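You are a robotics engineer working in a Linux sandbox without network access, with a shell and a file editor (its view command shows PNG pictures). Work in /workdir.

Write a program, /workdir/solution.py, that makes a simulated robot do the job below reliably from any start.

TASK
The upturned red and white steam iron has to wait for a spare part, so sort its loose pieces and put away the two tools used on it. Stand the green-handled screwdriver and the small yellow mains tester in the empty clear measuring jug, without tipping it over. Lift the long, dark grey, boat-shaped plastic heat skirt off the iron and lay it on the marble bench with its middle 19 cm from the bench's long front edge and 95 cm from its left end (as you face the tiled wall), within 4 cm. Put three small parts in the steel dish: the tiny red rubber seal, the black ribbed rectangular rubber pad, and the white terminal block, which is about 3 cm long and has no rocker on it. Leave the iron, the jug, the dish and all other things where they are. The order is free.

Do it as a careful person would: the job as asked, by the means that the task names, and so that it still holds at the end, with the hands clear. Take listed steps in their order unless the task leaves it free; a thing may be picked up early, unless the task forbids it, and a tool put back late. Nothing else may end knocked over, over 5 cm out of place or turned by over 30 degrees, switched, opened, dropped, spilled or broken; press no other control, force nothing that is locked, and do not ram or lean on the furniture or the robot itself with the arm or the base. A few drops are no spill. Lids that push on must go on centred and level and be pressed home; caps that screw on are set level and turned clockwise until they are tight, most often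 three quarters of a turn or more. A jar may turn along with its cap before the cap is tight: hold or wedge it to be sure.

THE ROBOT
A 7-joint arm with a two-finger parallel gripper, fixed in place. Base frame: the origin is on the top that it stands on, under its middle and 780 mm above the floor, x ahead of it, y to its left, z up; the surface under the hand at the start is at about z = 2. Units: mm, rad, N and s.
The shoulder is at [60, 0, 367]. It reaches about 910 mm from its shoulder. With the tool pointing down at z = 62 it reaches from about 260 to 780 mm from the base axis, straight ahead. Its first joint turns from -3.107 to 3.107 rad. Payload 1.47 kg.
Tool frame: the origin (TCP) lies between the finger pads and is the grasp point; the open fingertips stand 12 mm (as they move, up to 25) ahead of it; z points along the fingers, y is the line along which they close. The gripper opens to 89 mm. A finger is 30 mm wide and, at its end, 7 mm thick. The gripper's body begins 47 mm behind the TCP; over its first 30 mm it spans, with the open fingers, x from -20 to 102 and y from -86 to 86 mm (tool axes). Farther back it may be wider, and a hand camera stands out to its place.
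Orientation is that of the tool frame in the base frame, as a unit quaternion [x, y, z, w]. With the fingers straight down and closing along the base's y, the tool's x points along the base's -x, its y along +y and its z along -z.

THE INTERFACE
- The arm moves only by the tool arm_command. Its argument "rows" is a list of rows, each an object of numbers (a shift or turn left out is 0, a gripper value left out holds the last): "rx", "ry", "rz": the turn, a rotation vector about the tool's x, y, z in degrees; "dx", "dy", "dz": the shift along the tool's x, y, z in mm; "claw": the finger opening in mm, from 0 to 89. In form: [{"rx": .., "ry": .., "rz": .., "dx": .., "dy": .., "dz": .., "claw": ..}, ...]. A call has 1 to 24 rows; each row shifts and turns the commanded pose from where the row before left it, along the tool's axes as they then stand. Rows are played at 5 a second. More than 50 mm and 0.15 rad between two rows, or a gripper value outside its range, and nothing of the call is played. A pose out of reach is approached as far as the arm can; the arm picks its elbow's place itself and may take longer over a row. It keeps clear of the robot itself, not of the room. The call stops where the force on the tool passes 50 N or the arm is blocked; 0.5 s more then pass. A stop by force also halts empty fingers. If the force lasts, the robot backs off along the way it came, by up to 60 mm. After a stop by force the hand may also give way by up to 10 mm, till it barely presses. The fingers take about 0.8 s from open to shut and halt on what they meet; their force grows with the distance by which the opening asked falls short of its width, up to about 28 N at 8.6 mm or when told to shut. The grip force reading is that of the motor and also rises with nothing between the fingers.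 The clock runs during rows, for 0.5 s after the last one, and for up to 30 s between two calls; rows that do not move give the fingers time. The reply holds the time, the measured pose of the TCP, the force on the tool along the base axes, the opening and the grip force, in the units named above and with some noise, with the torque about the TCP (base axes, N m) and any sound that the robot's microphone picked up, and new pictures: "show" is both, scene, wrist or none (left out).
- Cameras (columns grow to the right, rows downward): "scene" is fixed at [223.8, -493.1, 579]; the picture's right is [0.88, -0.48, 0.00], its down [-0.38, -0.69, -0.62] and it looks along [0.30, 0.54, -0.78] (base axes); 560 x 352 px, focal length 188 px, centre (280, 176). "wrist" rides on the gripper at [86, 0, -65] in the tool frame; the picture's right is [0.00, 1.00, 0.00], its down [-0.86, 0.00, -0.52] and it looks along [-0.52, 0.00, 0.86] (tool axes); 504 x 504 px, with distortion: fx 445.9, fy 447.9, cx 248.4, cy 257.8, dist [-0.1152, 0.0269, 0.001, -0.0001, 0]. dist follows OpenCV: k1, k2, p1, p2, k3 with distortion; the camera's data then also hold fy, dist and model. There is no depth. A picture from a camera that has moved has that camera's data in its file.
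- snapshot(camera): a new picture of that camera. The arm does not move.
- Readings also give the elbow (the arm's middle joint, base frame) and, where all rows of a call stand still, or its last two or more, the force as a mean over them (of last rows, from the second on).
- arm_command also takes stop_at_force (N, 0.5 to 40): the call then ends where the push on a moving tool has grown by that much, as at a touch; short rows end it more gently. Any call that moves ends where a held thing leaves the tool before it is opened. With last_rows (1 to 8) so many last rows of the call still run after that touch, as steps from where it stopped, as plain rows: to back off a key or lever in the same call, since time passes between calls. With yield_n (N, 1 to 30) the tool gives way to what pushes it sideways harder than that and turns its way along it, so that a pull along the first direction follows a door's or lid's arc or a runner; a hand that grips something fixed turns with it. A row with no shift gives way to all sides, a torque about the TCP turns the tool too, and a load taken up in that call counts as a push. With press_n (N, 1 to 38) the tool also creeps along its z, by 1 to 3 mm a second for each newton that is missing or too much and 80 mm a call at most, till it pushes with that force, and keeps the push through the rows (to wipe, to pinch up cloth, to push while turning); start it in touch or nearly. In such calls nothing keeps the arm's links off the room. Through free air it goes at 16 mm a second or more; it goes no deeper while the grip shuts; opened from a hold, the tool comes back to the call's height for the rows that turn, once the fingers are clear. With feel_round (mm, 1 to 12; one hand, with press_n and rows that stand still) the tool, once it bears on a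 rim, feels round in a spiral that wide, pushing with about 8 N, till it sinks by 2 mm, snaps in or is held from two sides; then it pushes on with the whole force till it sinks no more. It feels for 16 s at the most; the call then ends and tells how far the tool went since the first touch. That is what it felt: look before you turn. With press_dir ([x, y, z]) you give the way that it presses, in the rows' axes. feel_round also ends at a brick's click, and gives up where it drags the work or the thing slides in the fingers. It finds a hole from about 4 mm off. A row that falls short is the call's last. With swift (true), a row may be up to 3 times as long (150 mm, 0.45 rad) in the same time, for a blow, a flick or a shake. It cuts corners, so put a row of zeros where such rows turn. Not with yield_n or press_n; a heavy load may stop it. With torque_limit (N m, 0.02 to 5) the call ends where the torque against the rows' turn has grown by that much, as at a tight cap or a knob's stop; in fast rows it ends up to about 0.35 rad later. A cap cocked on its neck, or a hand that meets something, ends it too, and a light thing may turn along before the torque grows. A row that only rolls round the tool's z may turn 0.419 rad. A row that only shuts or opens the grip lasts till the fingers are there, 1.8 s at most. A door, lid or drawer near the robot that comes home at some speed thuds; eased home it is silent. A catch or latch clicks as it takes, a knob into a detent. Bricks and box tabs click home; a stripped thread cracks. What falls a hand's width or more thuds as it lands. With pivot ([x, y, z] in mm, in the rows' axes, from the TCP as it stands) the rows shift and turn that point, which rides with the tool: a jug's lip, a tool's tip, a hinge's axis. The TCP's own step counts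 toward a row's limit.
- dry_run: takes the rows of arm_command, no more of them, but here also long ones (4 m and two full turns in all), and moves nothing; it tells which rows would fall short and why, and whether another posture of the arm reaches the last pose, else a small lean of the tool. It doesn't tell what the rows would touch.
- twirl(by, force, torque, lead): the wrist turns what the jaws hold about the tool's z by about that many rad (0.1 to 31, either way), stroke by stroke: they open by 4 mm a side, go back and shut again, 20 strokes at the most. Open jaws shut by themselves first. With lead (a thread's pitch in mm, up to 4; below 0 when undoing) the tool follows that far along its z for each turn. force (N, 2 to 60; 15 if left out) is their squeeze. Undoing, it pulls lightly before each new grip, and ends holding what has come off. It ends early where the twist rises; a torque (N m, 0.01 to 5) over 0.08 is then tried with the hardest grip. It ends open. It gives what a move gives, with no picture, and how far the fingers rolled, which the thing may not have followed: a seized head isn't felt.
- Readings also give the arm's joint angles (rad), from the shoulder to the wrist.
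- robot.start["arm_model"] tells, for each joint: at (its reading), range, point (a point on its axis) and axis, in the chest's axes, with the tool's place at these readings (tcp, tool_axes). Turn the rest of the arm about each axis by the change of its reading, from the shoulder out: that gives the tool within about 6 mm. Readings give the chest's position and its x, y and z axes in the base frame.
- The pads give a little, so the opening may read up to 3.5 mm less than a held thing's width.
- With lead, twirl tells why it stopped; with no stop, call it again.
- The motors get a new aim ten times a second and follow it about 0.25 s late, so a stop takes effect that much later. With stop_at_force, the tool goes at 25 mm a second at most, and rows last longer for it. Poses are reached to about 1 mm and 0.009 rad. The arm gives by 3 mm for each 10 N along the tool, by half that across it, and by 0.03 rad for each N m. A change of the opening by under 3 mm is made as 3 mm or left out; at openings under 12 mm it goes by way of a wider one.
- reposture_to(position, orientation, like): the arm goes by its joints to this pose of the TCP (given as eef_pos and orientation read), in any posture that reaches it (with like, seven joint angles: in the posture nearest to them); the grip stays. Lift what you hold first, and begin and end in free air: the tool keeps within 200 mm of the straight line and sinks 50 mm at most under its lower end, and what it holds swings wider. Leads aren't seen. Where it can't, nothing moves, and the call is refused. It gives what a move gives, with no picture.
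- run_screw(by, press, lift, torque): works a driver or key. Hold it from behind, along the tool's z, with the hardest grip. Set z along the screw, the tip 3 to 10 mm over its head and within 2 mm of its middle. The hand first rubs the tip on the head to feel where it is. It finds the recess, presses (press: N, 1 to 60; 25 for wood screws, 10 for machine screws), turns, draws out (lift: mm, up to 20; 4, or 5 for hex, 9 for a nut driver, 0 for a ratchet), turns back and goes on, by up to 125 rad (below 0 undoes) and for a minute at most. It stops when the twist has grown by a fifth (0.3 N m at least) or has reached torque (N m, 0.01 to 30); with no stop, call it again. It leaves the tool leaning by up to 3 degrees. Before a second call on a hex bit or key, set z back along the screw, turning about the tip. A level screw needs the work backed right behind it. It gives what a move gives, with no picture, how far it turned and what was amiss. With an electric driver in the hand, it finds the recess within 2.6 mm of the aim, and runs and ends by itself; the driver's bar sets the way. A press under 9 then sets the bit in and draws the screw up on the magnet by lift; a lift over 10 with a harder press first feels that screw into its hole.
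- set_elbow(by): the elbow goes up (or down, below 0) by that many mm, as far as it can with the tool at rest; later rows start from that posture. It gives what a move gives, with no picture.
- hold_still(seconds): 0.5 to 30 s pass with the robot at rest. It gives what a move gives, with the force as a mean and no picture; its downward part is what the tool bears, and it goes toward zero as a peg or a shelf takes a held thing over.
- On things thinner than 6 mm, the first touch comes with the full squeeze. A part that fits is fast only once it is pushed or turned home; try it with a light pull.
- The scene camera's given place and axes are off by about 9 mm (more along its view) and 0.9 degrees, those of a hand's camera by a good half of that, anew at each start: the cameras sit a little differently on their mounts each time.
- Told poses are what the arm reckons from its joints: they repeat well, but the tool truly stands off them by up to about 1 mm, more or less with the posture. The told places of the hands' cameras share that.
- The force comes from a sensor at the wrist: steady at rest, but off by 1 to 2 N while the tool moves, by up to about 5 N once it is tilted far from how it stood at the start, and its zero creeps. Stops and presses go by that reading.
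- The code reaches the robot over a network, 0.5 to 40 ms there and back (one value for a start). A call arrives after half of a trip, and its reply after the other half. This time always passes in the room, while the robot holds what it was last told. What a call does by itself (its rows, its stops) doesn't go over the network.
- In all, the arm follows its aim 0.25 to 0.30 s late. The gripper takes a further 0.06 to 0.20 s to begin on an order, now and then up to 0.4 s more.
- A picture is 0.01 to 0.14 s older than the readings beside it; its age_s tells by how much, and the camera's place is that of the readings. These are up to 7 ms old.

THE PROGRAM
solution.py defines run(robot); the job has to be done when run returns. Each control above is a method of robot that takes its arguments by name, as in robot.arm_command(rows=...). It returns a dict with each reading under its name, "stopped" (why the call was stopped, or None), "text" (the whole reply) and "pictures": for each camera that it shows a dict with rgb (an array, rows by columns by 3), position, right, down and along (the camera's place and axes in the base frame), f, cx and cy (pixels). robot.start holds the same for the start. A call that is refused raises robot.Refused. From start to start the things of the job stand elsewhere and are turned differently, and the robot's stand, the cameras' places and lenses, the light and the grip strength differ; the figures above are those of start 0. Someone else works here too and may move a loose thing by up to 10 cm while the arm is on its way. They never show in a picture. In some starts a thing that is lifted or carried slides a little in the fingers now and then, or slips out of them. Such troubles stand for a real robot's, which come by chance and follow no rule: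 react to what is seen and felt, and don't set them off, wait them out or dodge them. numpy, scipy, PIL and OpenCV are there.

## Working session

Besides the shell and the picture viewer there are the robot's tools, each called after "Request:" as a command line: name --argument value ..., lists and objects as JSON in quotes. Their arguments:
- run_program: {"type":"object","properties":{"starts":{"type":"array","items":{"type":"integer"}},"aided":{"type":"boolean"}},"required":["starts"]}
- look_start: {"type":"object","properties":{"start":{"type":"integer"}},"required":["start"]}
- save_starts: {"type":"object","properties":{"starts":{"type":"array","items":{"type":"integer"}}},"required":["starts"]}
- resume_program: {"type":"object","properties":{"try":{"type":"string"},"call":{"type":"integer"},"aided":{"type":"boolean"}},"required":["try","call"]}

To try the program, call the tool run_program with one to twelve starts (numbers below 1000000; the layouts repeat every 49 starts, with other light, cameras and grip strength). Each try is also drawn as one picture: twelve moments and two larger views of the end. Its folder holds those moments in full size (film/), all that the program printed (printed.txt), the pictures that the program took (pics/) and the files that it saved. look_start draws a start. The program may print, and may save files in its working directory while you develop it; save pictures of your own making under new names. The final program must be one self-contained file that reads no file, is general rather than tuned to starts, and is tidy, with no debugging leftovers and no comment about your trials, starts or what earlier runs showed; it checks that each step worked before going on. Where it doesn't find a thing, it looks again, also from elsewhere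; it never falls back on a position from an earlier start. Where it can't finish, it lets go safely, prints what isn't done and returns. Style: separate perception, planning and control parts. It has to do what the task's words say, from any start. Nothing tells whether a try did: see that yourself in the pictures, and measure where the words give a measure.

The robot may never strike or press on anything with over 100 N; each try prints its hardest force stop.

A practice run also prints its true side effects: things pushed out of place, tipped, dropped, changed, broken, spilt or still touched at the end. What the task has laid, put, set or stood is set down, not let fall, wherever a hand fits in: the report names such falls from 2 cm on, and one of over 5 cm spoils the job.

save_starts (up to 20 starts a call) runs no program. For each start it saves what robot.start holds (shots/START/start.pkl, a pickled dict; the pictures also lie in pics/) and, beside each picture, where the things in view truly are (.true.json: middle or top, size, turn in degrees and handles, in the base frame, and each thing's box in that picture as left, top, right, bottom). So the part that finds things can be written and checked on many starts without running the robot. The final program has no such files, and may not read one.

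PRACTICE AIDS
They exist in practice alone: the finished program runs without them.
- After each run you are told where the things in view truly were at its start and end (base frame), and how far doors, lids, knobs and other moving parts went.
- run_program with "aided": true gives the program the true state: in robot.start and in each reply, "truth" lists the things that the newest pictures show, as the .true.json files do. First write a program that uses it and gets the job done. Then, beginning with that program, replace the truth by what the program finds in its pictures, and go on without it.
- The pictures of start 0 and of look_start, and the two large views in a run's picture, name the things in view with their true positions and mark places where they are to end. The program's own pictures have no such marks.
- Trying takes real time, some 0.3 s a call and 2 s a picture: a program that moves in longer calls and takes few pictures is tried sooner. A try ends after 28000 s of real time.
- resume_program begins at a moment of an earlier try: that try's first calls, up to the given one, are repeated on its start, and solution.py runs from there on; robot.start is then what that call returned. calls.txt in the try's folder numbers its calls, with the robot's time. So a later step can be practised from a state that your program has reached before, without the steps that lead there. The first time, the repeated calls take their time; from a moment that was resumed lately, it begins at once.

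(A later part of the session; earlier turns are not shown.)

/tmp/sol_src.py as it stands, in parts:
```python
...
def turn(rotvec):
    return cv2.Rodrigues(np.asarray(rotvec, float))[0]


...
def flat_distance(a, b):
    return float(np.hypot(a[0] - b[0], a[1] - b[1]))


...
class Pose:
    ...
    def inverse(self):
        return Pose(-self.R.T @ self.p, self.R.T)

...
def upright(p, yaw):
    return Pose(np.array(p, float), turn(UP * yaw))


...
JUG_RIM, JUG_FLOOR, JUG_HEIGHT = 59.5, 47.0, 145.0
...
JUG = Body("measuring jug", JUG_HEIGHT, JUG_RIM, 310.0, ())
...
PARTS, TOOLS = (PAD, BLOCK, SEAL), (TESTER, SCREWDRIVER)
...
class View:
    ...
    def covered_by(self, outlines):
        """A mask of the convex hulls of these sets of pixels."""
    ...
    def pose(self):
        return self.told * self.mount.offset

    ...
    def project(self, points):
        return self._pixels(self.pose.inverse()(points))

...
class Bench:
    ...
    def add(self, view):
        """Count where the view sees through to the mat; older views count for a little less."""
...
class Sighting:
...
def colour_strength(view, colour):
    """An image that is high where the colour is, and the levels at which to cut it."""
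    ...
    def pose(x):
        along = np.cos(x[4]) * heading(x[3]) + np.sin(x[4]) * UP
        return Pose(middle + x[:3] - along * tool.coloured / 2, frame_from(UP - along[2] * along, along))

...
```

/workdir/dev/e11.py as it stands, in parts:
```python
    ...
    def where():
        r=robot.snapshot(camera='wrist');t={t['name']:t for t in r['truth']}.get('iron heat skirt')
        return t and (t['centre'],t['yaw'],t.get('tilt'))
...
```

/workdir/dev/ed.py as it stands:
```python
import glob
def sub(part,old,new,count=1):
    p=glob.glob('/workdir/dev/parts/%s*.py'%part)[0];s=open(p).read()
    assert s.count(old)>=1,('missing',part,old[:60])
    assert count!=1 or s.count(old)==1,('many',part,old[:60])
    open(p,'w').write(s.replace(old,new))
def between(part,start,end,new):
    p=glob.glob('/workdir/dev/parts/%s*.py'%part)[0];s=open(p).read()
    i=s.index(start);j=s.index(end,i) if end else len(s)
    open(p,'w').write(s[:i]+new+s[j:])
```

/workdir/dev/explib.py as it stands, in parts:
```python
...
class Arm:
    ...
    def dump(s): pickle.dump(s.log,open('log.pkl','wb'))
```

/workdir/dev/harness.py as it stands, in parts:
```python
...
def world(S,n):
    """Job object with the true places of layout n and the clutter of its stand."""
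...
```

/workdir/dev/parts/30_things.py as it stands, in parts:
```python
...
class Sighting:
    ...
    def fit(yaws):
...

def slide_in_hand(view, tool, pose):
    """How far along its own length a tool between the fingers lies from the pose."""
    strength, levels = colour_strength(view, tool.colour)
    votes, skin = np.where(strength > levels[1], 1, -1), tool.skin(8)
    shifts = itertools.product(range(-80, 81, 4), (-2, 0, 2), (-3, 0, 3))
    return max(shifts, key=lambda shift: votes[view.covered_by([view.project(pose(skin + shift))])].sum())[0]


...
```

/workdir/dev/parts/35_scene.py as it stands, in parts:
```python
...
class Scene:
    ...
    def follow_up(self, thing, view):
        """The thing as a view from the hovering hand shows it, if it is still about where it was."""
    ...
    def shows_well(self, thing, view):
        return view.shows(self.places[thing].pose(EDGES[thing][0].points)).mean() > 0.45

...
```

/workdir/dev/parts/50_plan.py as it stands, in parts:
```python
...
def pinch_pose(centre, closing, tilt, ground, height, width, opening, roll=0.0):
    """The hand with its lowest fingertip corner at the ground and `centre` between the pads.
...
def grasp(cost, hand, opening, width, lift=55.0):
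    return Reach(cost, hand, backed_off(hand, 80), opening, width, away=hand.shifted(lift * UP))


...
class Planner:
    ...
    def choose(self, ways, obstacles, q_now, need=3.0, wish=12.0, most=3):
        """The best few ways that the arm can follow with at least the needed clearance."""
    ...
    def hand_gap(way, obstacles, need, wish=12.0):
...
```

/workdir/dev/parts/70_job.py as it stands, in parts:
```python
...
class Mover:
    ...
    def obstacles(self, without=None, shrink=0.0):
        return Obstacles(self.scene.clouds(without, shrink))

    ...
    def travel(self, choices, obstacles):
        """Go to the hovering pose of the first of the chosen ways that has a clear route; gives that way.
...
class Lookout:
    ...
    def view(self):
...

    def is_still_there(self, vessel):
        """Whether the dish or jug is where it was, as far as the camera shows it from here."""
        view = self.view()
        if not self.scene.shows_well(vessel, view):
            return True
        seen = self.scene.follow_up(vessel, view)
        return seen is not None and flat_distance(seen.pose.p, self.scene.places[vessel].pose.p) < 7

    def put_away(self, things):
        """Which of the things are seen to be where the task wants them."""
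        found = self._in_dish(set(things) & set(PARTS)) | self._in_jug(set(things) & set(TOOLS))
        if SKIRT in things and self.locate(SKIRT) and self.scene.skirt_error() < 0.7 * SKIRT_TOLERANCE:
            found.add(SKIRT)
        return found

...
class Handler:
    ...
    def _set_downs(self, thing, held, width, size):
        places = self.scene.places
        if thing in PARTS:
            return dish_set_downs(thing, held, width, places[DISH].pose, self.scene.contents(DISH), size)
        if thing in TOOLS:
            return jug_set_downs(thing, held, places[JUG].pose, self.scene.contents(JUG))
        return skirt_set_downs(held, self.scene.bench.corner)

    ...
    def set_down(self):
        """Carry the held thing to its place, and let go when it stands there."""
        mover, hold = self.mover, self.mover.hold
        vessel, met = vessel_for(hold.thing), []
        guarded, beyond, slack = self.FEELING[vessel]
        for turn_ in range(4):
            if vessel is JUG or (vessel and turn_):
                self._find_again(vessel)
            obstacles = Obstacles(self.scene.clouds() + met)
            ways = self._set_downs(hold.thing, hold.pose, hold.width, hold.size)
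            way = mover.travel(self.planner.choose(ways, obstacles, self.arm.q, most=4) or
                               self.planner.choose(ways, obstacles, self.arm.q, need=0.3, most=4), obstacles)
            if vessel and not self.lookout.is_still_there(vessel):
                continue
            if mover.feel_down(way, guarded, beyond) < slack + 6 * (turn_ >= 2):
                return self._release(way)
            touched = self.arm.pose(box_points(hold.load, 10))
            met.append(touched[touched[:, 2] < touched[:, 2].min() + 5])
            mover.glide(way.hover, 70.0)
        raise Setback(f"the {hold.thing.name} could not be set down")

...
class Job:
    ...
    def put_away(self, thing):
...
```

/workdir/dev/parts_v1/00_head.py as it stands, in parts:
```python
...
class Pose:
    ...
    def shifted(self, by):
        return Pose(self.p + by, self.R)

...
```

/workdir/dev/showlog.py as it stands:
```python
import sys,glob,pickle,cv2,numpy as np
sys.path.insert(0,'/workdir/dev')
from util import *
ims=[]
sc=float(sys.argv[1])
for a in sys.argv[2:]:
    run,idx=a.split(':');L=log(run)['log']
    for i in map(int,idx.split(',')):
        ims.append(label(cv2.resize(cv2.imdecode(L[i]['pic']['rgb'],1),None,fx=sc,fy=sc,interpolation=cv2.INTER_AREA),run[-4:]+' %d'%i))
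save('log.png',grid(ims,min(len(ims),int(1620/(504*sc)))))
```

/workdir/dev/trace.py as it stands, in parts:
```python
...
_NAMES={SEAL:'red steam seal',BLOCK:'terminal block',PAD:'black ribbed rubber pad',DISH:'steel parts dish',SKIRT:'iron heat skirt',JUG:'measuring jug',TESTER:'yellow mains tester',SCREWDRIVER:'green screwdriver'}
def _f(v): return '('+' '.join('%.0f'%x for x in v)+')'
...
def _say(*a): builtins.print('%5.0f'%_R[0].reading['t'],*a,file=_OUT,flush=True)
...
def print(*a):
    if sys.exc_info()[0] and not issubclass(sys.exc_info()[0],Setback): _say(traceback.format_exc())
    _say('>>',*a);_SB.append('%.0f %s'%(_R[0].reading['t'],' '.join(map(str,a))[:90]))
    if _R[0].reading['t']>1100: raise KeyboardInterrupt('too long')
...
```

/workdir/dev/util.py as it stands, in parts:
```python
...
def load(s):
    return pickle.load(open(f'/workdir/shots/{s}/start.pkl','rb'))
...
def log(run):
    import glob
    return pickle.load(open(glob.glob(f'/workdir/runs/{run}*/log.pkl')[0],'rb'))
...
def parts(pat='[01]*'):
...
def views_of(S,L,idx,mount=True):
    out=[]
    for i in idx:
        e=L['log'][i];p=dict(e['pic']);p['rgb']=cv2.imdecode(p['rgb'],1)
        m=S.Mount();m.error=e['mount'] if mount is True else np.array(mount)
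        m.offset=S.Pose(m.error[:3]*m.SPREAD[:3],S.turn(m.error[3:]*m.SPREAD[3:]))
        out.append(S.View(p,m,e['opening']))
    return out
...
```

```bash
cd /workdir/dev; for s in 1024 1027 1028 1029 1032 1033; do awk '/sight yellow/{f=1} f{print} /in jug/{if(f)exit}' ../runs/047_start$s/trace.txt | cut -c1-170; echo; done; cat harness.py; sed -n 1,209p parts/05_models.py
```

```text
  153 sight yellow #24 x2: (726 -69 9) -91° m0.45 ERR (1 2) 
  153   grasps 0 (0, 4.0, 0.3) 
  153   grasps 7 (0, 0.5, 0.7) 
  164   follow #25: (726 -69 9) -91° m0.43 ERR (1 2) 
  169   down p(727 -16 31) z(-1 -57 -82) x(-1 -82 57) c5.0 q(21 66 -15 58 -21 67 115) short 0.4 
  170   slide #26 yellow 0 true 2
  172   holds w 12.9 [6s]
  175 sight measuring jug #27 x1: (894 -73 2) -0° m0.16 ERR (1 2) 
  192   down p(897 -82 126) z(57 -34 -75) x(-65 37 -67) c3.9 q(-4 62 5 44 -35 40 -134) short 1.7 
  205 sight measuring jug #30 x2: (894 -72 2) -0° m0.38 ERR (1 3) 
  205   in jug #30 yellow: tilt 14 {'centre': [907.0, -89.0, 70.0], 'tilt': 165} 

  140 sight yellow #24 x2: (728 -72 9) -91° m0.46 ERR (3 -1) 
  140   grasps 0 (0, 4.0, 0.3) 
  140   grasps 6 (0, 0.5, 0.7) 
  155   follow #25: (727 -73 9) -91° m0.44 ERR (2 -2) 
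  160   down p(727 -20 31) z(-1 -57 -82) x(-1 -82 57) c5.6 q(21 67 -15 58 -22 67 114) short 0.4 
  161   slide #26 yellow 0 true -2
  162   holds w 13.3 [7s]
  165 sight measuring jug #27 x1: (895 -76 2) 0° m0.22 ERR (2 -1) 
  183   down p(898 -86 127) z(57 -34 -75) x(-65 37 -66) c4.2 q(-4 63 3 42 -32 41 -135) short -0.7 
  196 sight measuring jug #30 x2: (896 -76 2) 1° m0.37 ERR (3 -1) 
  196   in jug #30 yellow: tilt 14 {'centre': [907.0, -92.0, 70.0], 'tilt': 166} 

  164 sight yellow #24 x2: (725 -73 9) -91° m0.40 ERR (-0 -2) 
  164   grasps 3 (0, 4.0, 0.3) 
  172   follow #25: (725 -73 9) -91° m0.36 ERR (0 -2) 
  176   down p(726 -18 30) z(-1 -64 -77) x(-1 -77 64) c6.9 q(23 70 -17 55 -23 70 117) short 0.3 
  178   slide #26 yellow 0 true -2
  179   holds w 12.7 
  182 sight measuring jug #27 x1: (892 -76 2) -0° m0.35 ERR (-1 -1) 
  200   down p(881 -77 128) z(52 -30 -80) x(-69 40 -60) c5.4 q(-4 59 4 47 -29 44 -137) short 0.5 
  213 sight measuring jug #30 x2: (892 -77 2) 0° m0.41 ERR (-1 -2) 
  213   in jug #30 yellow: tilt 47 {'centre': [882.0, -74.0, 51.0], 'tilt': 132} 

  134 sight yellow #24 x2: (726 -71 9) -91° m0.51 ERR (1 -0) 
  134   grasps 2 (0, 4.0, 0.3) 
  148   follow #25: (726 -69 9) -91° m0.57 ERR (1 2) 
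  153   down p(726 -15 30) z(-1 -64 -77) x(-1 -77 64) c8.0 q(14 69 2 52 -41 76 123) short 0.5 
  154   slide #26 yellow 4 true 2
  156   holds w 12.9 
  159 sight measuring jug #27 x1: (893 -74 2) 1° m0.27 ERR (0 1) 
  176   down p(882 -76 128) z(52 -30 -80) x(-69 40 -60) c5.3 q(-4 59 4 47 -29 44 -137) short 1.1 
  189 sight measuring jug #30 x2: (895 -74 2) 0° m0.40 ERR (2 1) 
  189   in jug #30 yellow: tilt 46 {'centre': [882.0, -74.0, 52.0], 'tilt': 133} 

  150 sight yellow #25 x2: (727 -72 9) -91° m0.46 ERR (2 -1) 
  150   grasps 2 (0, 4.0, 0.3) 
  158   follow #26: (728 -72 9) -91° m0.41 ERR (3 -1) 
  162   down p(728 -18 30) z(-1 -64 -77) x(-1 -77 64) c6.9 q(14 71 2 50 -41 77 122) short 0.3 
  164   slide #27 yellow 0 true -1
  165   holds w 13.3 
  168 sight measuring jug #28 x1: (895 -76 2) -1° m0.30 ERR (2 -1) 
  184   down p(894 -59 128) z(59 5 -81) x(-79 -21 -58) c4.0 q(-4 60 -2 45 12 39 156) short 0.7 
  195 sight measuring jug #31 x2: (895 -75 2) -0° m0.41 ERR (1 0) 
  195   in jug #31 yellow: tilt 14 {'centre': [907.0, -63.0, 69.0], 'tilt': 163} 

  158 sight yellow #24 x2: (725 -70 9) -91° m0.45 ERR (0 1) 
  158   grasps 3 (0, 4.0, 0.3) 
  166   follow #25: (726 -70 9) -91° m0.41 ERR (1 1) 
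  171   down p(726 -16 30) z(-1 -64 -77) x(-1 -77 64) c7.5 q(14 69 2 52 -41 76 123) short -0.3 
  173   slide #26 yellow 0 true 1
  175   holds w 12.8 
  178 sight measuring jug #27 x1: (893 -73 2) 0° m0.20 ERR (0 2) 
  193   down p(894 -56 127) z(60 6 -80) x(-77 -19 -60) c3.3 q(-4 59 -3 49 14 36 155) short 1.8 
  204 sight measuring jug #30 x2: (894 -74 2) 1° m0.42 ERR (-0 1) 
  204   in jug #30 yellow: tilt 14 {'centre': [909.0, -60.0, 70.0], 'tilt': 165} 

from util import *
import types,time
np.set_printoptions(suppress=True,precision=0,linewidth=170)
STAND={'A':0,'B':1,'C':2,'D':16}
def stand_of(T):
    return {700:'A',323:'B',650:'C',450:'D'}[int(round(T['bench front strip']['top'][0]))]
LOGS={'A':'017_start35','B':'013_start1','C':'017_start2','D':'017_start16'}
_B={}
def world(S,n):
    """Job object with the true places of layout n and the clutter of its stand."""
    T=truth(n);k=stand_of(T);W={}
    for m in range(n%49,60,49): T={**truth(m),**T}
    T={**{a:b for a,b in truth(STAND[k]).items() if a in('green screwdriver','yellow mains tester','measuring jug','iron heat skirt')},**T}
    W=true_world(S,T)
    j=S.Job(types.SimpleNamespace(start=load(n)));sc=j.scene
    if k not in _B:
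        L=pickle.load(open('/workdir/runs/'+LOGS[k]+'/log.pkl','rb'))
        c=W['bench'];nrm=c.R[:,1];edge=S.Pose(nrm*(c.p@nrm),c.R)
        _B[k]=S.Bench(edge,260,survey_views(S,L));_B[k].corner=c
    sc.bench=_B[k]
    for key,th in dict(seal=S.SEAL,block=S.BLOCK,pad=S.PAD,dish=S.DISH,skirt=S.SKIRT,jug=S.JUG,tester=S.TESTER,driver=S.SCREWDRIVER).items():
        if key in W: sc.note(th,S.Sighting(W[key],0.3,getattr(th,'size',None)))
    return j,k
def way(S,w): return 'p%s z%s x%s c%.1f q%s'%(w.pose.p,w.pose.R[:,2]*100,w.pose.R[:,0]*100,w.cost,None if w.q is None else w.q/S.DEG)
# ======================================================================================
# The hand and the things of the job, as shapes in their own frames
# ======================================================================================

HAND_CAMERA = Pose(np.array([86.0, 0.0, -65.0]), frame_from([-0.516, 0, 0.8566], [0, 1.0, 0]))
FINGER_WIDTH = 30.0
WIDE_OPEN = 89.0
MAT_TOP = 2.0


def fingertip_reach(opening):
    """How far the fingertips stand ahead of the TCP; they swing forward as they close."""
    return float(np.interp(opening, [0, 15, 30, 45, 60, 75, 89], [25, 25, 24.3, 22.8, 20.4, 16.8, 12]))


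def box(x, y, z):
    """A box from its spans along the three axes: (pose of its middle, half sizes)."""
    spans = np.array([x, y, z], float)
    return Pose(spans.mean(1), np.eye(3)), np.abs(spans[:, 1] - spans[:, 0]) / 2


def finger_boxes(opening):
    tip, half = fingertip_reach(opening), opening / 2
    return [box((-15, 15), (side * half, side * (half + thick)), (tip - back, tip - front))
            for side in (-1, 1) for thick, front, back in ((7, 0, 10), (13, 10, 46))]


def fingertip_points(opening):
    return np.array([(x, side * (opening / 2 + y), fingertip_reach(opening))
                     for x in np.linspace(-14, 14, 5) for side in (-1, 1) for y in (1, 6)])


def palm_boxes(opening):
    knuckle = 56 + opening / 3
    slant = turn([0, -31 * DEG, 0])
    return [box((-10, 10), (-opening / 2 - 28, opening / 2 + 28), (-36, fingertip_reach(opening) - 48)),
            box((-9, 9), (-knuckle, knuckle), (-60 - opening / 3, -34 - opening / 6)),
            box((-26, 26), (-49, 49), (-85, -47)),
            box((-38, 38), (-52, 52), (-185, -85)),
            box((-58, -30), (-18, 18), (-122, -82)),
            (Pose(np.array([89.0, 0, -83]), slant), np.array([15.0, 22, 15])),
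            box((30, 80), (-12, 12), (-120, -82))]


@dataclass(frozen=True)
class Part:
    """A small part: a block of this length, width and height, with its origin under its middle."""
    name: str
    colour: str
    size: tuple
    toppled: tuple = ()     # its sizes when it lies on another side
    chamfer: float = 1.0
    profile: tuple = ()     # (radius, height) of a round part
    look_from = 270.0

    @property
    def middle(self):
        return self.size[2] / 2 * UP

    def boxes(self, size=None):
        length, width, height = size or self.size
        return [box((-length / 2, length / 2), (-width / 2, width / 2), (0, height))]

    def corners(self, size=None):
        length, width, height = size or self.size
        if self.profile:
            lying = np.vstack([ring(radius, z, 2.5) for radius, z in self.profile])
            return lying if length == width else lying[:, [0, 2, 1]] + (0, -width / 2, height / 2)
        cut = np.array([length, width, height]) / 2 - self.chamfer * (1 - np.eye(3))
        return np.vstack([cut * signs for signs in itertools.product((-1, 1), repeat=3)]) + height / 2 * UP


@dataclass(frozen=True)
class Tool:
    """A hand tool along its own x, from the handle's end (the origin) to the tip."""
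    name: str
    colour: str
    length: float
    handle: tuple       # (place along the tool, radius) of the coloured part
    grip_at: float
    leans: tuple        # how far the fingers may slant toward its tip, and to its sides; best first
    rolls: tuple
    look_from = 330.0

    @property
    def middle(self):
        return np.array([0.35 * self.length, 0, 0])

    @property
    def coloured(self):
        return self.handle[-1][0]

    @property
    def radius(self):
        return max(r for _, r in self.handle)

    def boxes(self, size=None):
        thick, r = max(x for x, r in self.handle if r > 0.7 * self.radius), self.radius
        return [box((0, thick), (-r, r), (-r, r)), box((thick, self.length), (-3, 3), (-3, 3))]

    def standing(self, tip, up, facing):
        """Its pose on its tip, with the handle toward `up` and its own y toward `facing`."""
        return Pose(tip + self.length * up, np.roll(frame_from(-up, facing), 1, axis=1))

    def skin(self, spacing=np.inf):
        """Rings of points round the coloured part."""
        places, radii = np.transpose(self.handle)
        return np.array([(x, *np.interp(x, places, radii) * heading(a)[:2])
                         for x in np.union1d(places, np.arange(0, self.coloured, spacing))
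                         for a in np.arange(0, 360, 30) * DEG])


@dataclass(frozen=True)
class Body:
    """A larger thing, with its origin under its middle."""
    name: str
    height: float
    radius: float
    look_from: float
    shape: tuple

    @property
    def middle(self):
        return 0.7 * self.height * UP

    def boxes(self, size=None):
        return [box(*spans) for spans in self.shape]


SEAL = Part("red rubber seal", "red", (13.4, 13.4, 7.0), ((13.4, 7.0, 13.4),),
            profile=((6.5, 0), (7, 2), (7, 4), (5, 7)))
BLOCK = Part("white terminal block", "white", (26.0, 17.0, 11.0), ((26.0, 11.0, 17.0), (17.0, 11.0, 26.0)))
PAD = Part("black rubber pad", "black", (80.0, 36.0, 12.0), ((80.0, 12.0, 36.0),), chamfer=2.5)
TESTER = Tool("yellow mains tester", "yellow", 131.0, ((0, 6), (3, 6.7), (48, 6.7), (78, 5.5), (106, 3)),
              17.0, (35, 30, 40, 25, 45, 20), (0, 5))
SCREWDRIVER = Tool("green screwdriver", "green", 231.0, ((0, 9), (5, 14.5), (70, 14.5), (102, 14), (107, 11)),
                   45.0, (30, 20, 40, 10, 0), (0, 12, 22))

DISH_RIM, DISH_HEIGHT, DISH_FLOOR, DISH_FLOOR_HEIGHT = 74.5, 42.0, 62.0, 14.0
JUG_RIM, JUG_FLOOR, JUG_HEIGHT = 59.5, 47.0, 145.0
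JUG_SPOUT, JUG_HANDLE = 73.0, 100.0

# The skirt: origin under the middle of its length, x toward the nose, z up out of its tray.
SKIRT_OUTLINE = np.array([
    (-121, 0, 5), (-121, 52, 5), (-111, 58, 12), (-95, 61, 12), (-75, 62.5, 12), (-47, 63.5, 12),
    (-27, 63, 12), (0, 61, 5), (25, 55.5, 5), (46, 50, 5), (73, 40, 5), (84, 36, 14), (105, 24.5, 15),
    (122, 13.5, 17), (127.5, 0, 17), (122, -13, 17), (95, -29.5, 15), (74, -40, 14), (45, -51.5, 14),
    (19, -58.5, 14), (0, -61, 14), (-23, -63.5, 14), (-49, -64, 14), (-75, -63.5, 14), (-99, -62, 14),
    (-111, -60, 14), (-121, -53, 5)], float)
SKIRT_RINGS = ((35.3, 2.0, 2, 10.7), (44.0, -12.8, 2, 6.7), (-52.5, 4.5, 2, 8.8), (-70.3, -5.3, 4, 7.5),
               (101.5, 0.3, 6, 10.2), (-88.7, 19.8, 7, 4.0), (-88.7, -20.3, 7, 4.0))
SKIRT_FLOOR = 2.5

DISH = Body("steel dish", DISH_HEIGHT, DISH_RIM, 290.0, ())
JUG = Body("measuring jug", JUG_HEIGHT, JUG_RIM, 310.0, ())
SKIRT = Body("heat skirt", 18.0, 128.0, 350.0,
             (((-127, 20), (-64, 64), (0, 18)), ((20, 75), (-56, 56), (0, 18)), ((75, 127), (-38, 38), (0, 20))))

PARTS, TOOLS = (PAD, BLOCK, SEAL), (TESTER, SCREWDRIVER)
WORK_DEPTH = 900.0      # the hand goes no farther than this from the front edge toward the wall
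SKIRT_FROM_FRONT, SKIRT_FROM_LEFT, SKIRT_TOLERANCE = 190.0, 950.0, 40.0


def vessel_for(thing):
    return DISH if thing in PARTS else JUG if thing in TOOLS else None


def is_raised(thing, pose):
    """Whether it is a tool that rests on something other than the bench."""
    return thing in TOOLS and pose([(0, 0, 0), (thing.coloured, 0, 0)])[:, 2].max() > MAT_TOP + thing.radius + 9


def ring(radius, z, spacing=6.0):
    angles = np.linspace(0, 2 * np.pi, max(6, int(2 * np.pi * radius / spacing)), endpoint=False)
    return np.column_stack([radius * np.cos(angles), radius * np.sin(angles), np.full(len(angles), z)])


def box_points(boxes, spacing=8.0):
    """Points all over the faces of the boxes."""
    out = []
    for pose, half in boxes:
        ticks = [np.linspace(-h, h, int(2 * h / spacing) + 2) for h in half]
        grid = np.stack(np.meshgrid(*ticks), -1).reshape(-1, 3)
        out.append(pose(grid[(np.abs(grid) >= half - 1e-6).any(1)]))
    return np.vstack(out)


def placed(pose, boxes):
    return [(pose * own, half) for own, half in boxes]


# The robot's own base plate and column, and the mast behind them.
BASE_PLATE = box_points([box((-125, 150), (-125, 225), (0, 100))], 20)
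COLUMN = np.vstack([ring(62, z, 20) + [60, 0, 0] for z in range(100, 440, 20)])
MAST = np.array([-95.0, 180.0])


def dish_points(pose):
    return pose(np.vstack([ring(np.interp(z, [DISH_FLOOR_HEIGHT, DISH_HEIGHT], [DISH_FLOOR + 2, DISH_RIM]), z)
                           for z in np.linspace(4, DISH_HEIGHT, 6)]))


def jug_points(pose):
    wall = [ring(np.interp(z, [0, JUG_HEIGHT], [JUG_FLOOR, JUG_RIM]), z) for z in np.linspace(5, JUG_HEIGHT, 11)]
    extras = box_points([box((JUG_RIM, JUG_HANDLE), (-11, 11), (30, 136)),
                         box((-JUG_SPOUT, -JUG_RIM), (-14, 14), (130, JUG_HEIGHT))], 12)
    return pose(np.vstack(wall + [extras]))
```

```bash
cd /workdir/dev; export OMP_NUM_THREADS=1; cat > t67.py <<'E'
from harness import *
S=parts('[0-9]*')
for n in (0,2,1,16):
    j,k=world(S,n);sc=j.scene;h=j.handler;T=S.TESTER
    for p in S.PARTS: sc.places.pop(p,None)
    q=np.array([-10,20,0,100,0,60,0])*S.DEG;j.mover.arm.reading['joint angles']=q
    place=sc.places[T];obs=j.mover.obstacles(T)
    print('stand',k)
    for lean in (30,35,40,45):
      for side in (1,-1):
        hand=place.pose*S.pinch_pose(np.array([17.,0,0]),np.array([0,-side,0]),side*lean*S.DEG,-T.radius,T.radius,13.4,25.4,0)
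        g=S.grasp(0,hand,25.4,13.4);gap=h.planner.hand_gap(g,obs,-9)
        ways=h._set_downs(T,hand.inverse()*place.pose,13.4,None)
        out=[]
        for need in (3,2,1,0.3):
            c=h.planner.choose(ways,obs,q,need,most=4)
            if c:
                w=c[0];tool=w.pose*hand.inverse()*place.pose;top=S.flat_distance(tool.p,sc.places[S.JUG].pose.p)
                out.append('need %.1f: c%.1f top %.0f gap %.1f'%(need,w.cost,top,h.planner.hand_gap(w,obs,-9)))
        print(' lean',lean,side,'gap %.1f'%gap,' | '.join(out))
E
time python3 t67.py
```

```text
stand A
 lean 30 1 gap 12.0 
 lean 30 -1 gap 3.3 
 lean 35 1 gap 12.0 need 0.3: c4.1 top 45 gap 1.0
 lean 35 -1 gap 0.1 need 0.3: c3.9 top 45 gap 1.0
 lean 40 1 gap 12.0 need 2.0: c5.2 top 39 gap 2.4 | need 1.0: c4.9 top 45 gap 1.3 | need 0.3: c3.6 top 45 gap 0.6
 lean 40 -1 gap -9.0 need 2.0: c4.1 top 43 gap 2.0 | need 1.0: c3.6 top 45 gap 1.3 | need 0.3: c3.3 top 45 gap 0.6
 lean 45 1 gap 12.0 need 3.0: c4.5 top 39 gap 3.9 | need 2.0: c4.5 top 39 gap 3.9 | need 1.0: c4.5 top 39 gap 3.9 | need 0.3: c4.5 top 39 gap 3.9
 lean 45 -1 gap -9.5 need 3.0: c4.0 top 39 gap 3.9 | need 2.0: c4.0 top 39 gap 3.9 | need 1.0: c4.0 top 39 gap 3.9 | need 0.3: c4.0 top 39 gap 3.9
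stand C
 lean 30 1 gap 12.0 
 lean 30 -1 gap 1.4 
 lean 35 1 gap 12.0 need 0.3: c3.2 top 45 gap 1.0
 lean 35 -1 gap -3.0 need 0.3: c3.1 top 45 gap 1.0
 lean 40 1 gap 12.0 need 3.0: c1.8 top 45 gap 4.4 | need 2.0: c1.8 top 45 gap 4.4 | need 1.0: c1.8 top 45 gap 4.4 | need 0.3: c1.8 top 45 gap 4.4
 lean 40 -1 gap -9.3 need 3.0: c1.7 top 45 gap 4.4 | need 2.0: c1.7 top 45 gap 4.4 | need 1.0: c1.7 top 45 gap 4.4 | need 0.3: c1.7 top 45 gap 4.4
 lean 45 1 gap 12.0 need 3.0: c1.1 top 45 gap 6.9 | need 2.0: c1.1 top 45 gap 6.9 | need 1.0: c1.1 top 45 gap 6.9 | need 0.3: c1.1 top 45 gap 6.9
 lean 45 -1 gap -10.6 need 3.0: c1.0 top 45 gap 6.9 | need 2.0: c1.0 top 45 gap 6.9 | need 1.0: c1.0 top 45 gap 6.9 | need 0.3: c1.0 top 45 gap 6.9
stand B
 lean 30 1 gap 12.0 
 lean 30 -1 gap 3.3 
 lean 35 1 gap 12.0 need 1.0: c3.0 top 45 gap 1.2 | need 0.3: c3.0 top 45 gap 1.2
 lean 35 -1 gap 1.2 need 1.0: c3.0 top 45 gap 1.2 | need 0.3: c3.0 top 45 gap 1.2
 lean 40 1 gap 12.0 need 3.0: c1.7 top 45 gap 4.6 | need 2.0: c1.7 top 45 gap 4.6 | need 1.0: c1.7 top 45 gap 4.6 | need 0.3: c1.7 top 45 gap 4.6
 lean 40 -1 gap -8.1 need 3.0: c1.7 top 45 gap 4.6 | need 2.0: c1.7 top 45 gap 4.6 | need 1.0: c1.7 top 45 gap 4.6 | need 0.3: c1.7 top 45 gap 4.6
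 lean 45 1 gap 12.0 need 3.0: c1.0 top 45 gap 6.8 | need 2.0: c1.0 top 45 gap 6.8 | need 1.0: c1.0 top 45 gap 6.8 | need 0.3: c1.0 top 45 gap 6.8
 lean 45 -1 gap -9.7 need 3.0: c1.0 top 45 gap 6.9 | need 2.0: c1.0 top 45 gap 6.9 | need 1.0: c1.0 top 45 gap 6.9 | need 0.3: c1.0 top 45 gap 6.9
stand D
 lean 30 1 gap 12.0 
 lean 30 -1 gap 1.7 
 lean 35 1 gap 12.0 need 1.0: c3.0 top 45 gap 1.0 | need 0.3: c3.0 top 45 gap 1.0
 lean 35 -1 gap 0.1 need 1.0: c3.0 top 45 gap 1.0 | need 0.3: c3.0 top 45 gap 1.0
 lean 40 1 gap 12.0 need 3.0: c1.7 top 45 gap 4.3 | need 2.0: c1.7 top 45 gap 4.3 | need 1.0: c1.7 top 45 gap 4.3 | need 0.3: c1.7 top 45 gap 4.3
 lean 40 -1 gap -7.6 need 3.0: c1.7 top 45 gap 4.3 | need 2.0: c1.7 top 45 gap 4.3 | need 1.0: c1.7 top 45 gap 4.3 | need 0.3: c1.7 top 45 gap 4.3
 lean 45 1 gap 12.0 need 3.0: c1.0 top 45 gap 6.8 | need 2.0: c1.0 top 45 gap 6.8 | need 1.0: c1.0 top 45 gap 6.8 | need 0.3: c1.0 top 45 gap 6.8
 lean 45 -1 gap -9.5 need 3.0: c1.0 top 45 gap 6.8 | need 2.0: c1.0 top 45 gap 6.8 | need 1.0: c1.0 top 45 gap 6.8 | need 0.3: c1.0 top 45 gap 6.8
real	0m46.006s
user	0m45.645s
sys	0m0.228s
```

```bash
cd /workdir/dev; export OMP_NUM_THREADS=1; python3 showlog.py 0.7 047_start1034:30,31,32,33,42,43; python3 - <<'E'
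from util import *
L=pickle.load(open('/workdir/runs/047_start1034/log.pkl','rb'))['log']
S=parts('[0-3]*')
for i in (30,31,32,33,41,42,43):
    e=L[i];t=e['truth'].get('yellow mains tester');H=S.Pose(*e['hand'])
    print(i,e['t'],t and (H.inverse()(np.array(t['centre'])).round(0),t['tilt']),e['truth'].get('measuring jug',{}).get('centre'))
E
grep -n "" ../runs/047_start1034/calls.txt | awk '$0~/ 19[0-9]\.| 20[0-9]\./' | cut -c1-200 | head -20
```

```text
30 185.7 (array([31., -1., 48.]), 90) [893.0, -75.0, 75.0]
31 190.4 (array([-25.,   0.,  81.]), 155) [893.0, -75.0, 75.0]
32 197.5 (array([-24.,   0.,  81.]), 131) [893.0, -75.0, 75.0]
33 214.5 (array([-27.,   0.,  80.]), 151) [892.0, -74.0, 75.0]
41 279.1 (array([-32.,  -0.,  50.]), 90) [892.0, -74.0, 75.0]
42 283.6 (array([-31.,   0.,  51.]), 158) [892.0, -74.0, 75.0]
43 285.5 (array([-30.,  -0.,  52.]), 168) [892.0, -74.0, 75.0]
143:143 190.4 s reposture_to
144:144 190.5 s snapshot
145:145 192.7 s reposture_to
146:146 194.3 s reposture_to
147:147 195.9 s reposture_to
148:148 197.5 s reposture_to
149:149 197.5 s snapshot
150:150 198.4 s arm_command
151:151 203.8 s arm_command
152:152 205.1 s arm_command
153:153 206.3 s arm_command
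154:154 208.6 s arm_command
```

View /workdir/view/log.png

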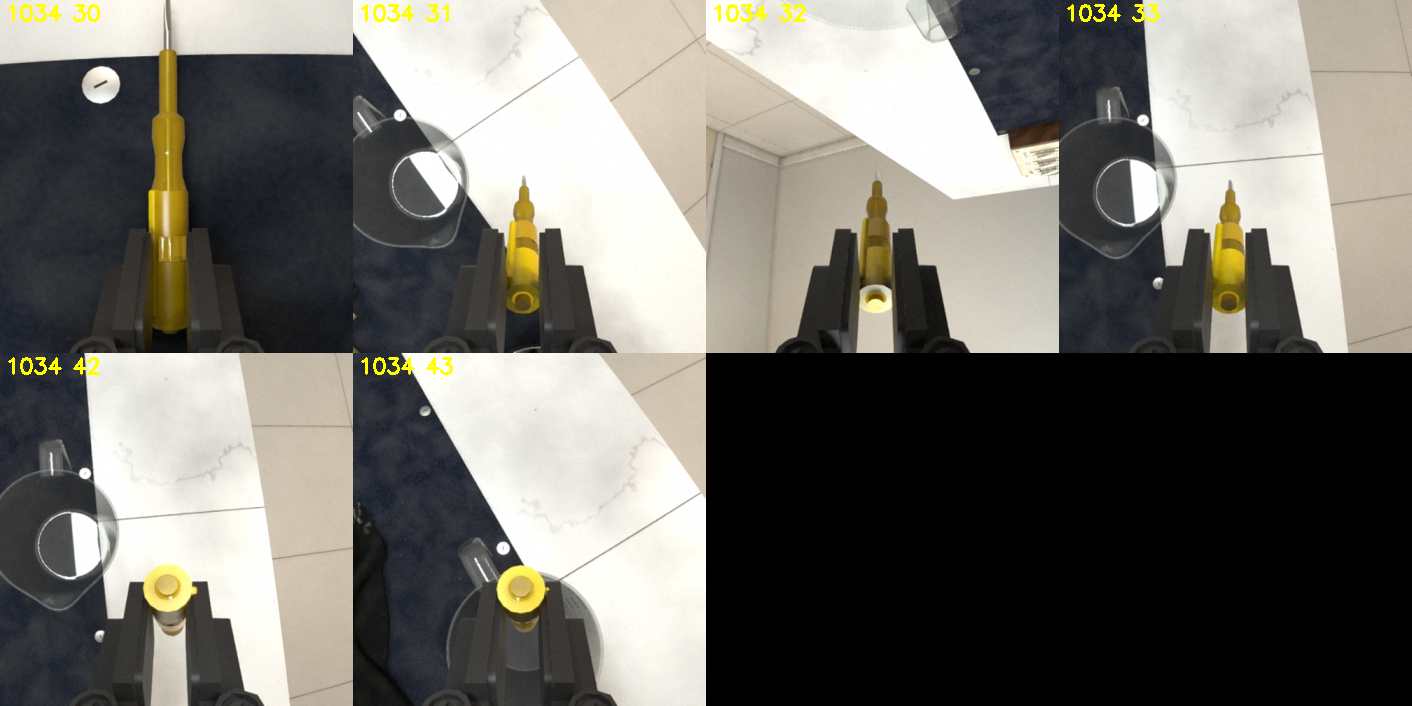

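```bash
cd /workdir/dev; export OMP_NUM_THREADS=1; cat > t68.py <<'E'
from util import *
import glob
np.set_printoptions(suppress=True,precision=0,linewidth=170)
S=parts('[0]*')
N={'yellow mains tester':'yellow mains tester','green screwdriver':'green screwdriver','heat skirt':'iron heat skirt','black rubber pad':'black ribbed rubber pad','white terminal block':'terminal block','red rubber seal':'red steam seal'}
tot={}
for d in sorted(glob.glob('/workdir/runs/0*_start*')):
    try: L=pickle.load(open(d+'/log.pkl','rb'))['log']
    except Exception: continue
    if not L or not isinstance(L[0],dict) or 'held' not in L[0]: continue
    cur=None;seq=[]
    def flush():
        if seq:
            tot.setdefault(cur,[]).append((d[14:],seq[:]))
    for i,e in enumerate(L):
        h=e['held'] or None
        if h!=cur: flush();cur=h;seq=[]
        if h and N[h] in e['truth']:
            H=S.Pose(*e['hand']);seq.append((i,H.inverse()(np.array(e['truth'][N[h]]['centre']))))
    flush()
for k,v in tot.items():
    print(k,len(v))
    if k in ('yellow mains tester','green screwdriver'):
        c=np.array([[abs(s[-1][1][0]),s[-1][1][2]] for _,s in v])
        for n,s in v:
            p=np.array([x[1] for x in s]);dev=np.linalg.norm(p-p[0],axis=1).max()
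            last=np.array([abs(p[-1][0]),p[-1][2]])
            near=(np.linalg.norm(c-last,axis=1)<5).sum()
            if dev>5 or near<3: print('  ',n,[(i,tuple(int(a) for a in x)) for i,x in s])
pickle.dump(tot,open('/tmp/held.pkl','wb'))
E
python3 t68.py
```

```text
black rubber pad 107
white terminal block 101
red rubber seal 101
yellow mains tester 104
   047_start1034 [(30, (31, 0, 48)), (31, (-25, 0, 80)), (32, (-24, 0, 81)), (33, (-26, 0, 80))]
green screwdriver 104
   012_start0 [(31, (-67, 0, 31)), (32, (-67, 0, 30))]
   042_start1018 [(33, (-58, 0, 54)), (34, (-59, 0, 58))]
   042_start1020 [(33, (-8, 0, 20)), (34, (-9, 0, 20))]
   045_start1012 [(57, (78, -1, -44))]
   045_start1012 [(61, (23, 1, 55)), (62, (23, 0, 55)), (63, (22, 0, 55))]
   046_start1020 [(20, (71, 1, 17)), (21, (71, 1, 17)), (22, (71, 0, 17))]
   047_start1025 [(36, (-52, 0, 61)), (37, (-50, 0, 67)), (38, (-50, 0, 67))]
   047_start1028 [(34, (73, 0, 9)), (35, (73, -1, 9)), (36, (73, 0, 10))]
   047_start1029 [(34, (69, 0, 10)), (35, (70, -1, 10)), (36, (68, 0, 10))]
   047_start1030 [(36, (-51, 0, 61)), (37, (-49, 0, 65)), (38, (-48, 1, 66))]
```

```bash
cd /workdir/dev; export OMP_NUM_THREADS=1; cat > t69.py <<'E'
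from util import *
import glob,time
np.set_printoptions(suppress=True,precision=0,linewidth=170)
S=parts('[0-3]*')
from numpy import pi
DEG=S.DEG
def shift_in_hand(view, tool, pose, hand):
    strength, levels = S.colour_strength(view, tool.colour)
    votes, skin = np.where(strength > levels[1], 1, -1), tool.skin(8)
    own=hand.inverse()*pose
    along=own.R[:,0];pivot=own.p+along*((np.array([0,0,17.])-own.p)@along)
    def moved(slide,swing,aside=0,up=0):
        R=S.turn([0,swing*DEG,0])
        return hand*S.Pose(pivot-R@pivot,R)*own*S.upright((slide,aside,up),0)
    def score(x): return votes[view.covered_by([view.project(moved(*x)(skin))])].sum()
    import itertools
    best=max(itertools.product(range(-80,81,8),range(-72,73,6)),key=score)
    fine=list(itertools.product((-4,0,4),(-3,0,3),(-2,0,2),(-3,0,3)))
    b=max((np.add((*best,0,0),f) for f in fine),key=score)
    n=max(fine,key=score)
    return b,score(b),score(n),moved(*b)
for d in sorted(glob.glob('/workdir/runs/0[34]*_start*')):
    try: L=pickle.load(open(d+'/log.pkl','rb'))
    except Exception: continue
    if 'held' not in L['log'][0] or 'hand' not in L['log'][0]: continue
    first=None
    for i,e in enumerate(L['log']):
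        tool={'yellow mains tester':S.TESTER,'green screwdriver':S.SCREWDRIVER}.get(e['held'])
        if not tool or e['held'] not in e['truth']: first=None;continue
        H=S.Pose(*e['hand']);t=e['truth'][e['held']];c=H.inverse()(np.array(t['centre']))
        if first is None:
            # the tool's axis passes through the pinch; take its direction from the tilt
            best=None
            for a in np.arange(-130,130,.5):
                u=np.array([np.sin(a*DEG),0,np.cos(a*DEG)])
                off=np.linalg.norm(np.cross(np.array([0,0,17.])-c,u))
                err=abs(np.arccos(np.clip((H.R@u)[2],-1,1))/DEG-t['tilt'])+0.2*off+100*((np.array([0,0,17.])-c)@u>0)
                if best is None or err<best[0]: best=(err,u)
            u=best[1];first=S.Pose(c-u*tool.length/2,np.column_stack([u,[0,1,0],np.cross(u,[0,1,0])]))
        v=views_of(S,L,[i])[0];t0=time.time()
        b,sb,sn,p=shift_in_hand(v,tool,H*first,H)
        print(d[14:],i,tool.colour,b,sb,sn,'%.2f'%(sn/max(sb,1)),'true',c,'est',H.inverse()(p([tool.length/2,0,0])),'%.1fs'%(time.time()-t0),flush=True)
E
timeout 550 python3 t69.py > /tmp/t69.out; wc -l /tmp/t69.out; awk '{for(i=1;i<=NF;i++) if($i=="true") r=$(i-1); if (r<0.93) print}' /tmp/t69.out; head -5 /tmp/t69.out
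```

```text
311 /tmp/t69.out
033_start330 114 green [-4 12 -2 -3] 22326 19111 0.86 true [-69.   0.  40.] est [-56.  -1.  54.] 0.2s
036_start509 34 green [-4  9  0 -3] 16836 15519 0.92 true [-63.  -0.  54.] est [-52.   0.  63.] 0.2s
037_start500 52 green [-4  9  0 -3] 15532 13532 0.87 true [-58.  -2.  56.] est [-47.  -2.  65.] 0.2s
037_start500 53 green [-4  9  0 -3] 15409 14065 0.91 true [-57.  -1.  56.] est [-47.  -2.  65.] 0.2s
047_start1034 31 yellow [ 12 -69   0   3] 5985 -3835 -0.64 true [-25.   0.  81.] est [-21.  -1.  76.] 0.2s
047_start1034 32 yellow [ 24 -72   2   0] 4036 -7038 -1.74 true [-24.   0.  81.] est [-24.   1.  88.] 0.1s
047_start1034 33 yellow [ 12 -72   0   3] 5674 -4340 -0.76 true [-27.   0.  80.] est [-23.  -1.  75.] 0.2s
047_start1034 42 yellow [44 24 -2  0] 1938 1577 0.81 true [-31.   0.  51.] est [-41.  -2. 100.] 0.1s
031_start215 27 yellow [ 4 -9  0  0] 9107 9120 1.00 true [26.  1. 52.] est [24.  1. 60.] 0.2s
031_start215 28 yellow [  0 -12   0   0] 9616 9817 1.02 true [27.  1. 52.] est [20.  1. 58.] 0.2s
031_start215 33 green [-4  3  0 -3] 14119 14119 1.00 true [-59.   0.  51.] est [-52.   0.  55.] 0.2s
031_start215 34 green [-4  6  2 -3] 16441 15563 0.95 true [-59.  -0.  52.] est [-50.   2.  57.] 0.1s
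031_start216 27 yellow [ 4 -9 -2 -3] 10445 10653 1.02 true [27.  1. 52.] est [27. -1. 58.] 0.1s
```

```bash
cd /workdir/dev; export OMP_NUM_THREADS=1; python3 - <<'E'
from ed import *
between('30','def slide_in_hand','''# ======================================================================================
# Perception: things known by their edges''','''def colour_cover(view, tool):
    """A function that tells how well the tool at a pose covers the view's pixels of its colour, and no others."""
    strength, levels = colour_strength(view, tool.colour)
    votes, skin = np.where(strength > levels[1], 1, -1), tool.skin(8)
    return lambda pose: votes[view.covered_by([view.project(pose(skin))])].sum()


def slide_in_hand(view, tool, pose):
    """How far along its own length a tool between the fingers lies from the pose."""
    cover, shifts = colour_cover(view, tool), itertools.product(range(-80, 81, 4), (-2, 0, 2), (-3, 0, 3))
    return max(shifts, key=lambda shift: cover(pose * upright(shift, 0)))[0]


def swung_in_hand(view, tool, hand, held):
    """The new pose of a held tool in the hand, if the view plainly shows that it has swung between the pads."""
    cover = colour_cover(view, tool)

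    def best(swings, shifts):
        poses = [Pose(PAD_MIDDLE, turn([0, swing * DEG, 0])) * held.shifted(-PAD_MIDDLE) * upright(shift, 0)
                 for swing in swings for shift in shifts]
        return max(((cover(hand * pose), pose) for pose in poses), key=lambda fit: fit[0])

    unmoved, _ = best((-4, 0, 4), list(itertools.product((0,), (-2, 0, 2), (-3, 0, 3))))
    votes, pose = best(range(-100, 101, 4), [(slide, 0, 0) for slide in range(-20, 21, 5)])
    return pose if votes > 1000 and unmoved < 0.5 * votes else None


''')
sub('05','''WIDE_OPEN = 89.0
''','''PAD_MIDDLE = np.array([0.0, 0.0, 17.0])     # round which a pinched thing may swing
WIDE_OPEN = 89.0
''')
E
sed -n '/^def colour_cover/,/^def edge_field/p' parts/30_things.py | tail -12; grep -n "def upright" -A4 parts/00_head.py
python3 - <<'E'
import re
s=open('/workdir/dev/t69.py').read()
s=s.replace("b,sb,sn,p=shift_in_hand(v,tool,H*first,H)","p=S.swung_in_hand(v,tool,H,first)")
s=s[:s.index("        print(d[14:]")]+"""        n=globals().get('n',0)+1
        if p: print(d[14:],i,tool.colour,'true',c,'est',p([tool.length/2,0,0]),'%.1fs'%(time.time()-t0),flush=True)
        for a in (-30,-20,20,30):
            if n%6==0:
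                w=S.Pose(S.PAD_MIDDLE,S.turn([0,a*DEG,0]))*first.shifted(-S.PAD_MIDDLE);p=S.swung_in_hand(v,tool,H,w)
                globals().setdefault('R',{}).setdefault((tool.colour,a,int(np.sign(c[0]))),[]).append(p and int(np.linalg.norm(p([tool.length/2,0,0])-c)))
print(n)
for k in sorted(R): print(k,R[k])
"""
open('/workdir/dev/t70.py','w').write(s)
E
timeout 550 python3 t70.py
```

```text
        return max(((cover(hand * pose), pose) for pose in poses), key=lambda fit: fit[0])

    unmoved, _ = best((-4, 0, 4), list(itertools.product((0,), (-2, 0, 2), (-3, 0, 3))))
    votes, pose = best(range(-100, 101, 4), [(slide, 0, 0) for slide in range(-20, 21, 5)])
    return pose if votes > 1000 and unmoved < 0.5 * votes else None


# ======================================================================================
# Perception: things known by their edges
# ======================================================================================

def edge_field(light, blur):
91:def upright(p, yaw):
92-    return Pose(np.array(p, float), turn(UP * yaw))
93-
94-
047_start1034 31 yellow true [-25.   0.  81.] est [-22.  -1.  77.] 0.1s
047_start1034 32 yellow true [-24.   0.  81.] est [-22.  -1.  77.] 0.1s
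047_start1034 33 yellow true [-27.   0.  80.] est [-26.  -1.  75.] 0.1s
311
('green', -30, -1) [4, 5, 5, None, 5, None, 3, None, 2, None, 5, 5, 13, 9, None, 3, 4, None]
('green', -30, 1) [None, None]
('green', -20, -1) [None, None, None, None, 6, None, None, None, None, None, None, None, None, 7, None, None, 9, None]
('green', -20, 1) [None, None]
('green', 20, -1) [6, None, None, None, None, 6, None, 5, 0, None, None, None, None, None, None, None, 9, None]
('green', 20, 1) [None, None]
('green', 30, -1) [4, 5, 5, 3, 5, 7, 3, 6, 2, 5, 5, 5, 13, 9, 9, 3, 4, None]
('green', 30, 1) [None, None]
('yellow', -30, -1) [10]
('yellow', -30, 1) [None, None, None, None, None, None, None, None, None, None, None, None, None, None, None, None, None, None, None, None, None, None, None, None, None, None, None, None, None, None]
('yellow', -20, -1) [15]
('yellow', -20, 1) [None, None, None, None, None, None, None, None, None, None, None, None, None, None, None, None, None, None, None, None, None, None, None, None, None, None, None, None, None, None]
('yellow', 20, -1) [None]
('yellow', 20, 1) [None, None, None, None, None, None, None, None, None, None, None, None, None, None, None, None, None, None, None, None, None, None, None, None, None, None, None, None, None, None]
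('yellow', 30, -1) [None]
('yellow', 30, 1) [None, None, None, None, None, None, None, None, None, None, None, None, None, None, None, None, None, None, None, None, None, None, None, None, None, None, None, None, None, None]
```

```bash
cd /workdir/dev; export OMP_NUM_THREADS=1; sed -i 's/unmoved < 0.5 \* votes/unmoved < 0.7 * votes/' parts/30_things.py; timeout 550 python3 t70.py
```

```text
047_start1034 31 yellow true [-25.   0.  81.] est [-22.  -1.  77.] 0.1s
047_start1034 32 yellow true [-24.   0.  81.] est [-22.  -1.  77.] 0.1s
047_start1034 33 yellow true [-27.   0.  80.] est [-26.  -1.  75.] 0.1s
311
('green', -30, -1) [4, 5, 5, 3, 5, 7, 3, 6, 2, 5, 5, 5, 13, 9, 9, 3, 4, None]
('green', -30, 1) [None, None]
('green', -20, -1) [6, 7, 6, 0, 6, None, 1, 5, 0, None, 7, 7, 11, 7, 0, 8, 9, None]
('green', -20, 1) [None, None]
('green', 20, -1) [6, 7, 6, None, 6, 6, None, 5, 0, None, 7, 7, None, 7, None, 8, 9, None]
('green', 20, 1) [None, None]
('green', 30, -1) [4, 5, 5, 3, 5, 7, 3, 6, 2, 5, 5, 5, 13, 9, 9, 3, 4, 2]
('green', 30, 1) [None, None]
('yellow', -30, -1) [10]
('yellow', -30, 1) [None, None, None, None, None, None, 4, None, None, None, None, None, None, None, None, None, None, None, None, None, None, None, None, None, None, None, None, None, None, None]
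('yellow', -20, -1) [15]
('yellow', -20, 1) [None, None, None, None, None, None, None, None, None, None, None, None, None, None, None, None, None, None, None, None, None, None, None, None, None, None, None, None, None, None]
('yellow', 20, -1) [None]
('yellow', 20, 1) [None, None, None, None, None, None, None, None, None, None, None, None, None, None, None, None, None, None, None, None, None, None, None, None, None, None, None, None, None, None]
('yellow', 30, -1) [None]
('yellow', 30, 1) [1, 6, None, None, 9, 9, None, None, None, 6, None, 6, 1, 8, 6, 8, None, None, 1, 4, None, 6, None, 6, 12, 1, 1, None, 1, 6]
```

```bash
cd /workdir/dev; export OMP_NUM_THREADS=1; python3 - <<'E'
from ed import *
between('70','    def is_still_there(self, vessel):','    def put_away(self, things):','''    def shows_no_change(self, vessel):
        """Whether the load sits as it did and the dish or jug is where it was, as far as the camera shows from here."""
        view, hold = self.view(), self.mover.hold
        swung = swung_in_hand(view, hold.thing, self.arm.pose, hold.pose) if hold.thing in TOOLS else None
        if swung:
            hold.pose = swung
            return False
        if not self.scene.shows_well(vessel, view):
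            return True
        seen = self.scene.follow_up(vessel, view)
        return seen is not None and flat_distance(seen.pose.p, self.scene.places[vessel].pose.p) < 7

''')
sub('70','''        guarded, beyond, slack = self.FEELING[vessel]
''','''        guarded, beyond, slack = self.FEELING[vessel]
        fingers_in_jug = vessel is JUG and hold.thing.length < JUG_HEIGHT
''')
sub('70','''            way = mover.travel(self.planner.choose(ways, obstacles, self.arm.q, most=4) or
                               self.planner.choose(ways, obstacles, self.arm.q, need=0.3, most=4), obstacles)
            if vessel and not self.lookout.is_still_there(vessel):
''','''            roomy = [] if fingers_in_jug else self.planner.choose(ways, obstacles, self.arm.q, most=4)
            way = mover.travel(roomy or self.planner.choose(ways, obstacles, self.arm.q, need=0.3, most=4), obstacles)
            if vessel and not self.lookout.shows_no_change(vessel):
''')
E
cat >> trace.py <<'E'
_swg=swung_in_hand
def swung_in_hand(v,tool,hand,held):
    r=_swg(v,tool,hand,held);t=_T.get(_NAMES[tool])
    if r: _say('  !! swung #%d'%(len(_LOG)-1),_f(held([tool.length/2,0,0])),'->',_f(r([tool.length/2,0,0])),'true',t and _f(hand.inverse()(np.array(t['centre']))))
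    return r
E
cat parts/*.py | awk 'length>120'; cat e17.py; grep -n "snapshot" ../runs/047_start1034/calls.txt | sed -n 28,36p; sed -n 132,146p ../runs/047_start1034/calls.txt
```

```text
Job.THINGS=TOOLS
_ji=Job.__init__
def _init(self,robot):
    _ji(self,robot);self.scene.lost_at[TESTER]=np.array([579.,-331,10]);self.scene.lost_at[SCREWDRIVER]=np.array(LOST,float)
Job.__init__=_init
LOST=(566,-355,10)
129:129 167.9 s snapshot
131:131 169.3 s snapshot
135:135 180.0 s snapshot
140:140 185.7 s snapshot
144:144 190.5 s snapshot
149:149 197.5 s snapshot
159:159 214.5 s snapshot
174:174 233.4 s snapshot
176:176 234.7 s snapshot
132 177.4 s reposture_to
133 178.7 s reposture_to
134 180.0 s arm_command
135 180.0 s snapshot
136 181.0 s arm_command
137 183.2 s arm_command
138 184.5 s arm_command
139 185.7 s arm_command
140 185.7 s snapshot
141 187.1 s arm_command
142 189.0 s reposture_to
143 190.4 s reposture_to
144 190.5 s snapshot
145 192.7 s reposture_to
146 194.3 s reposture_to
```

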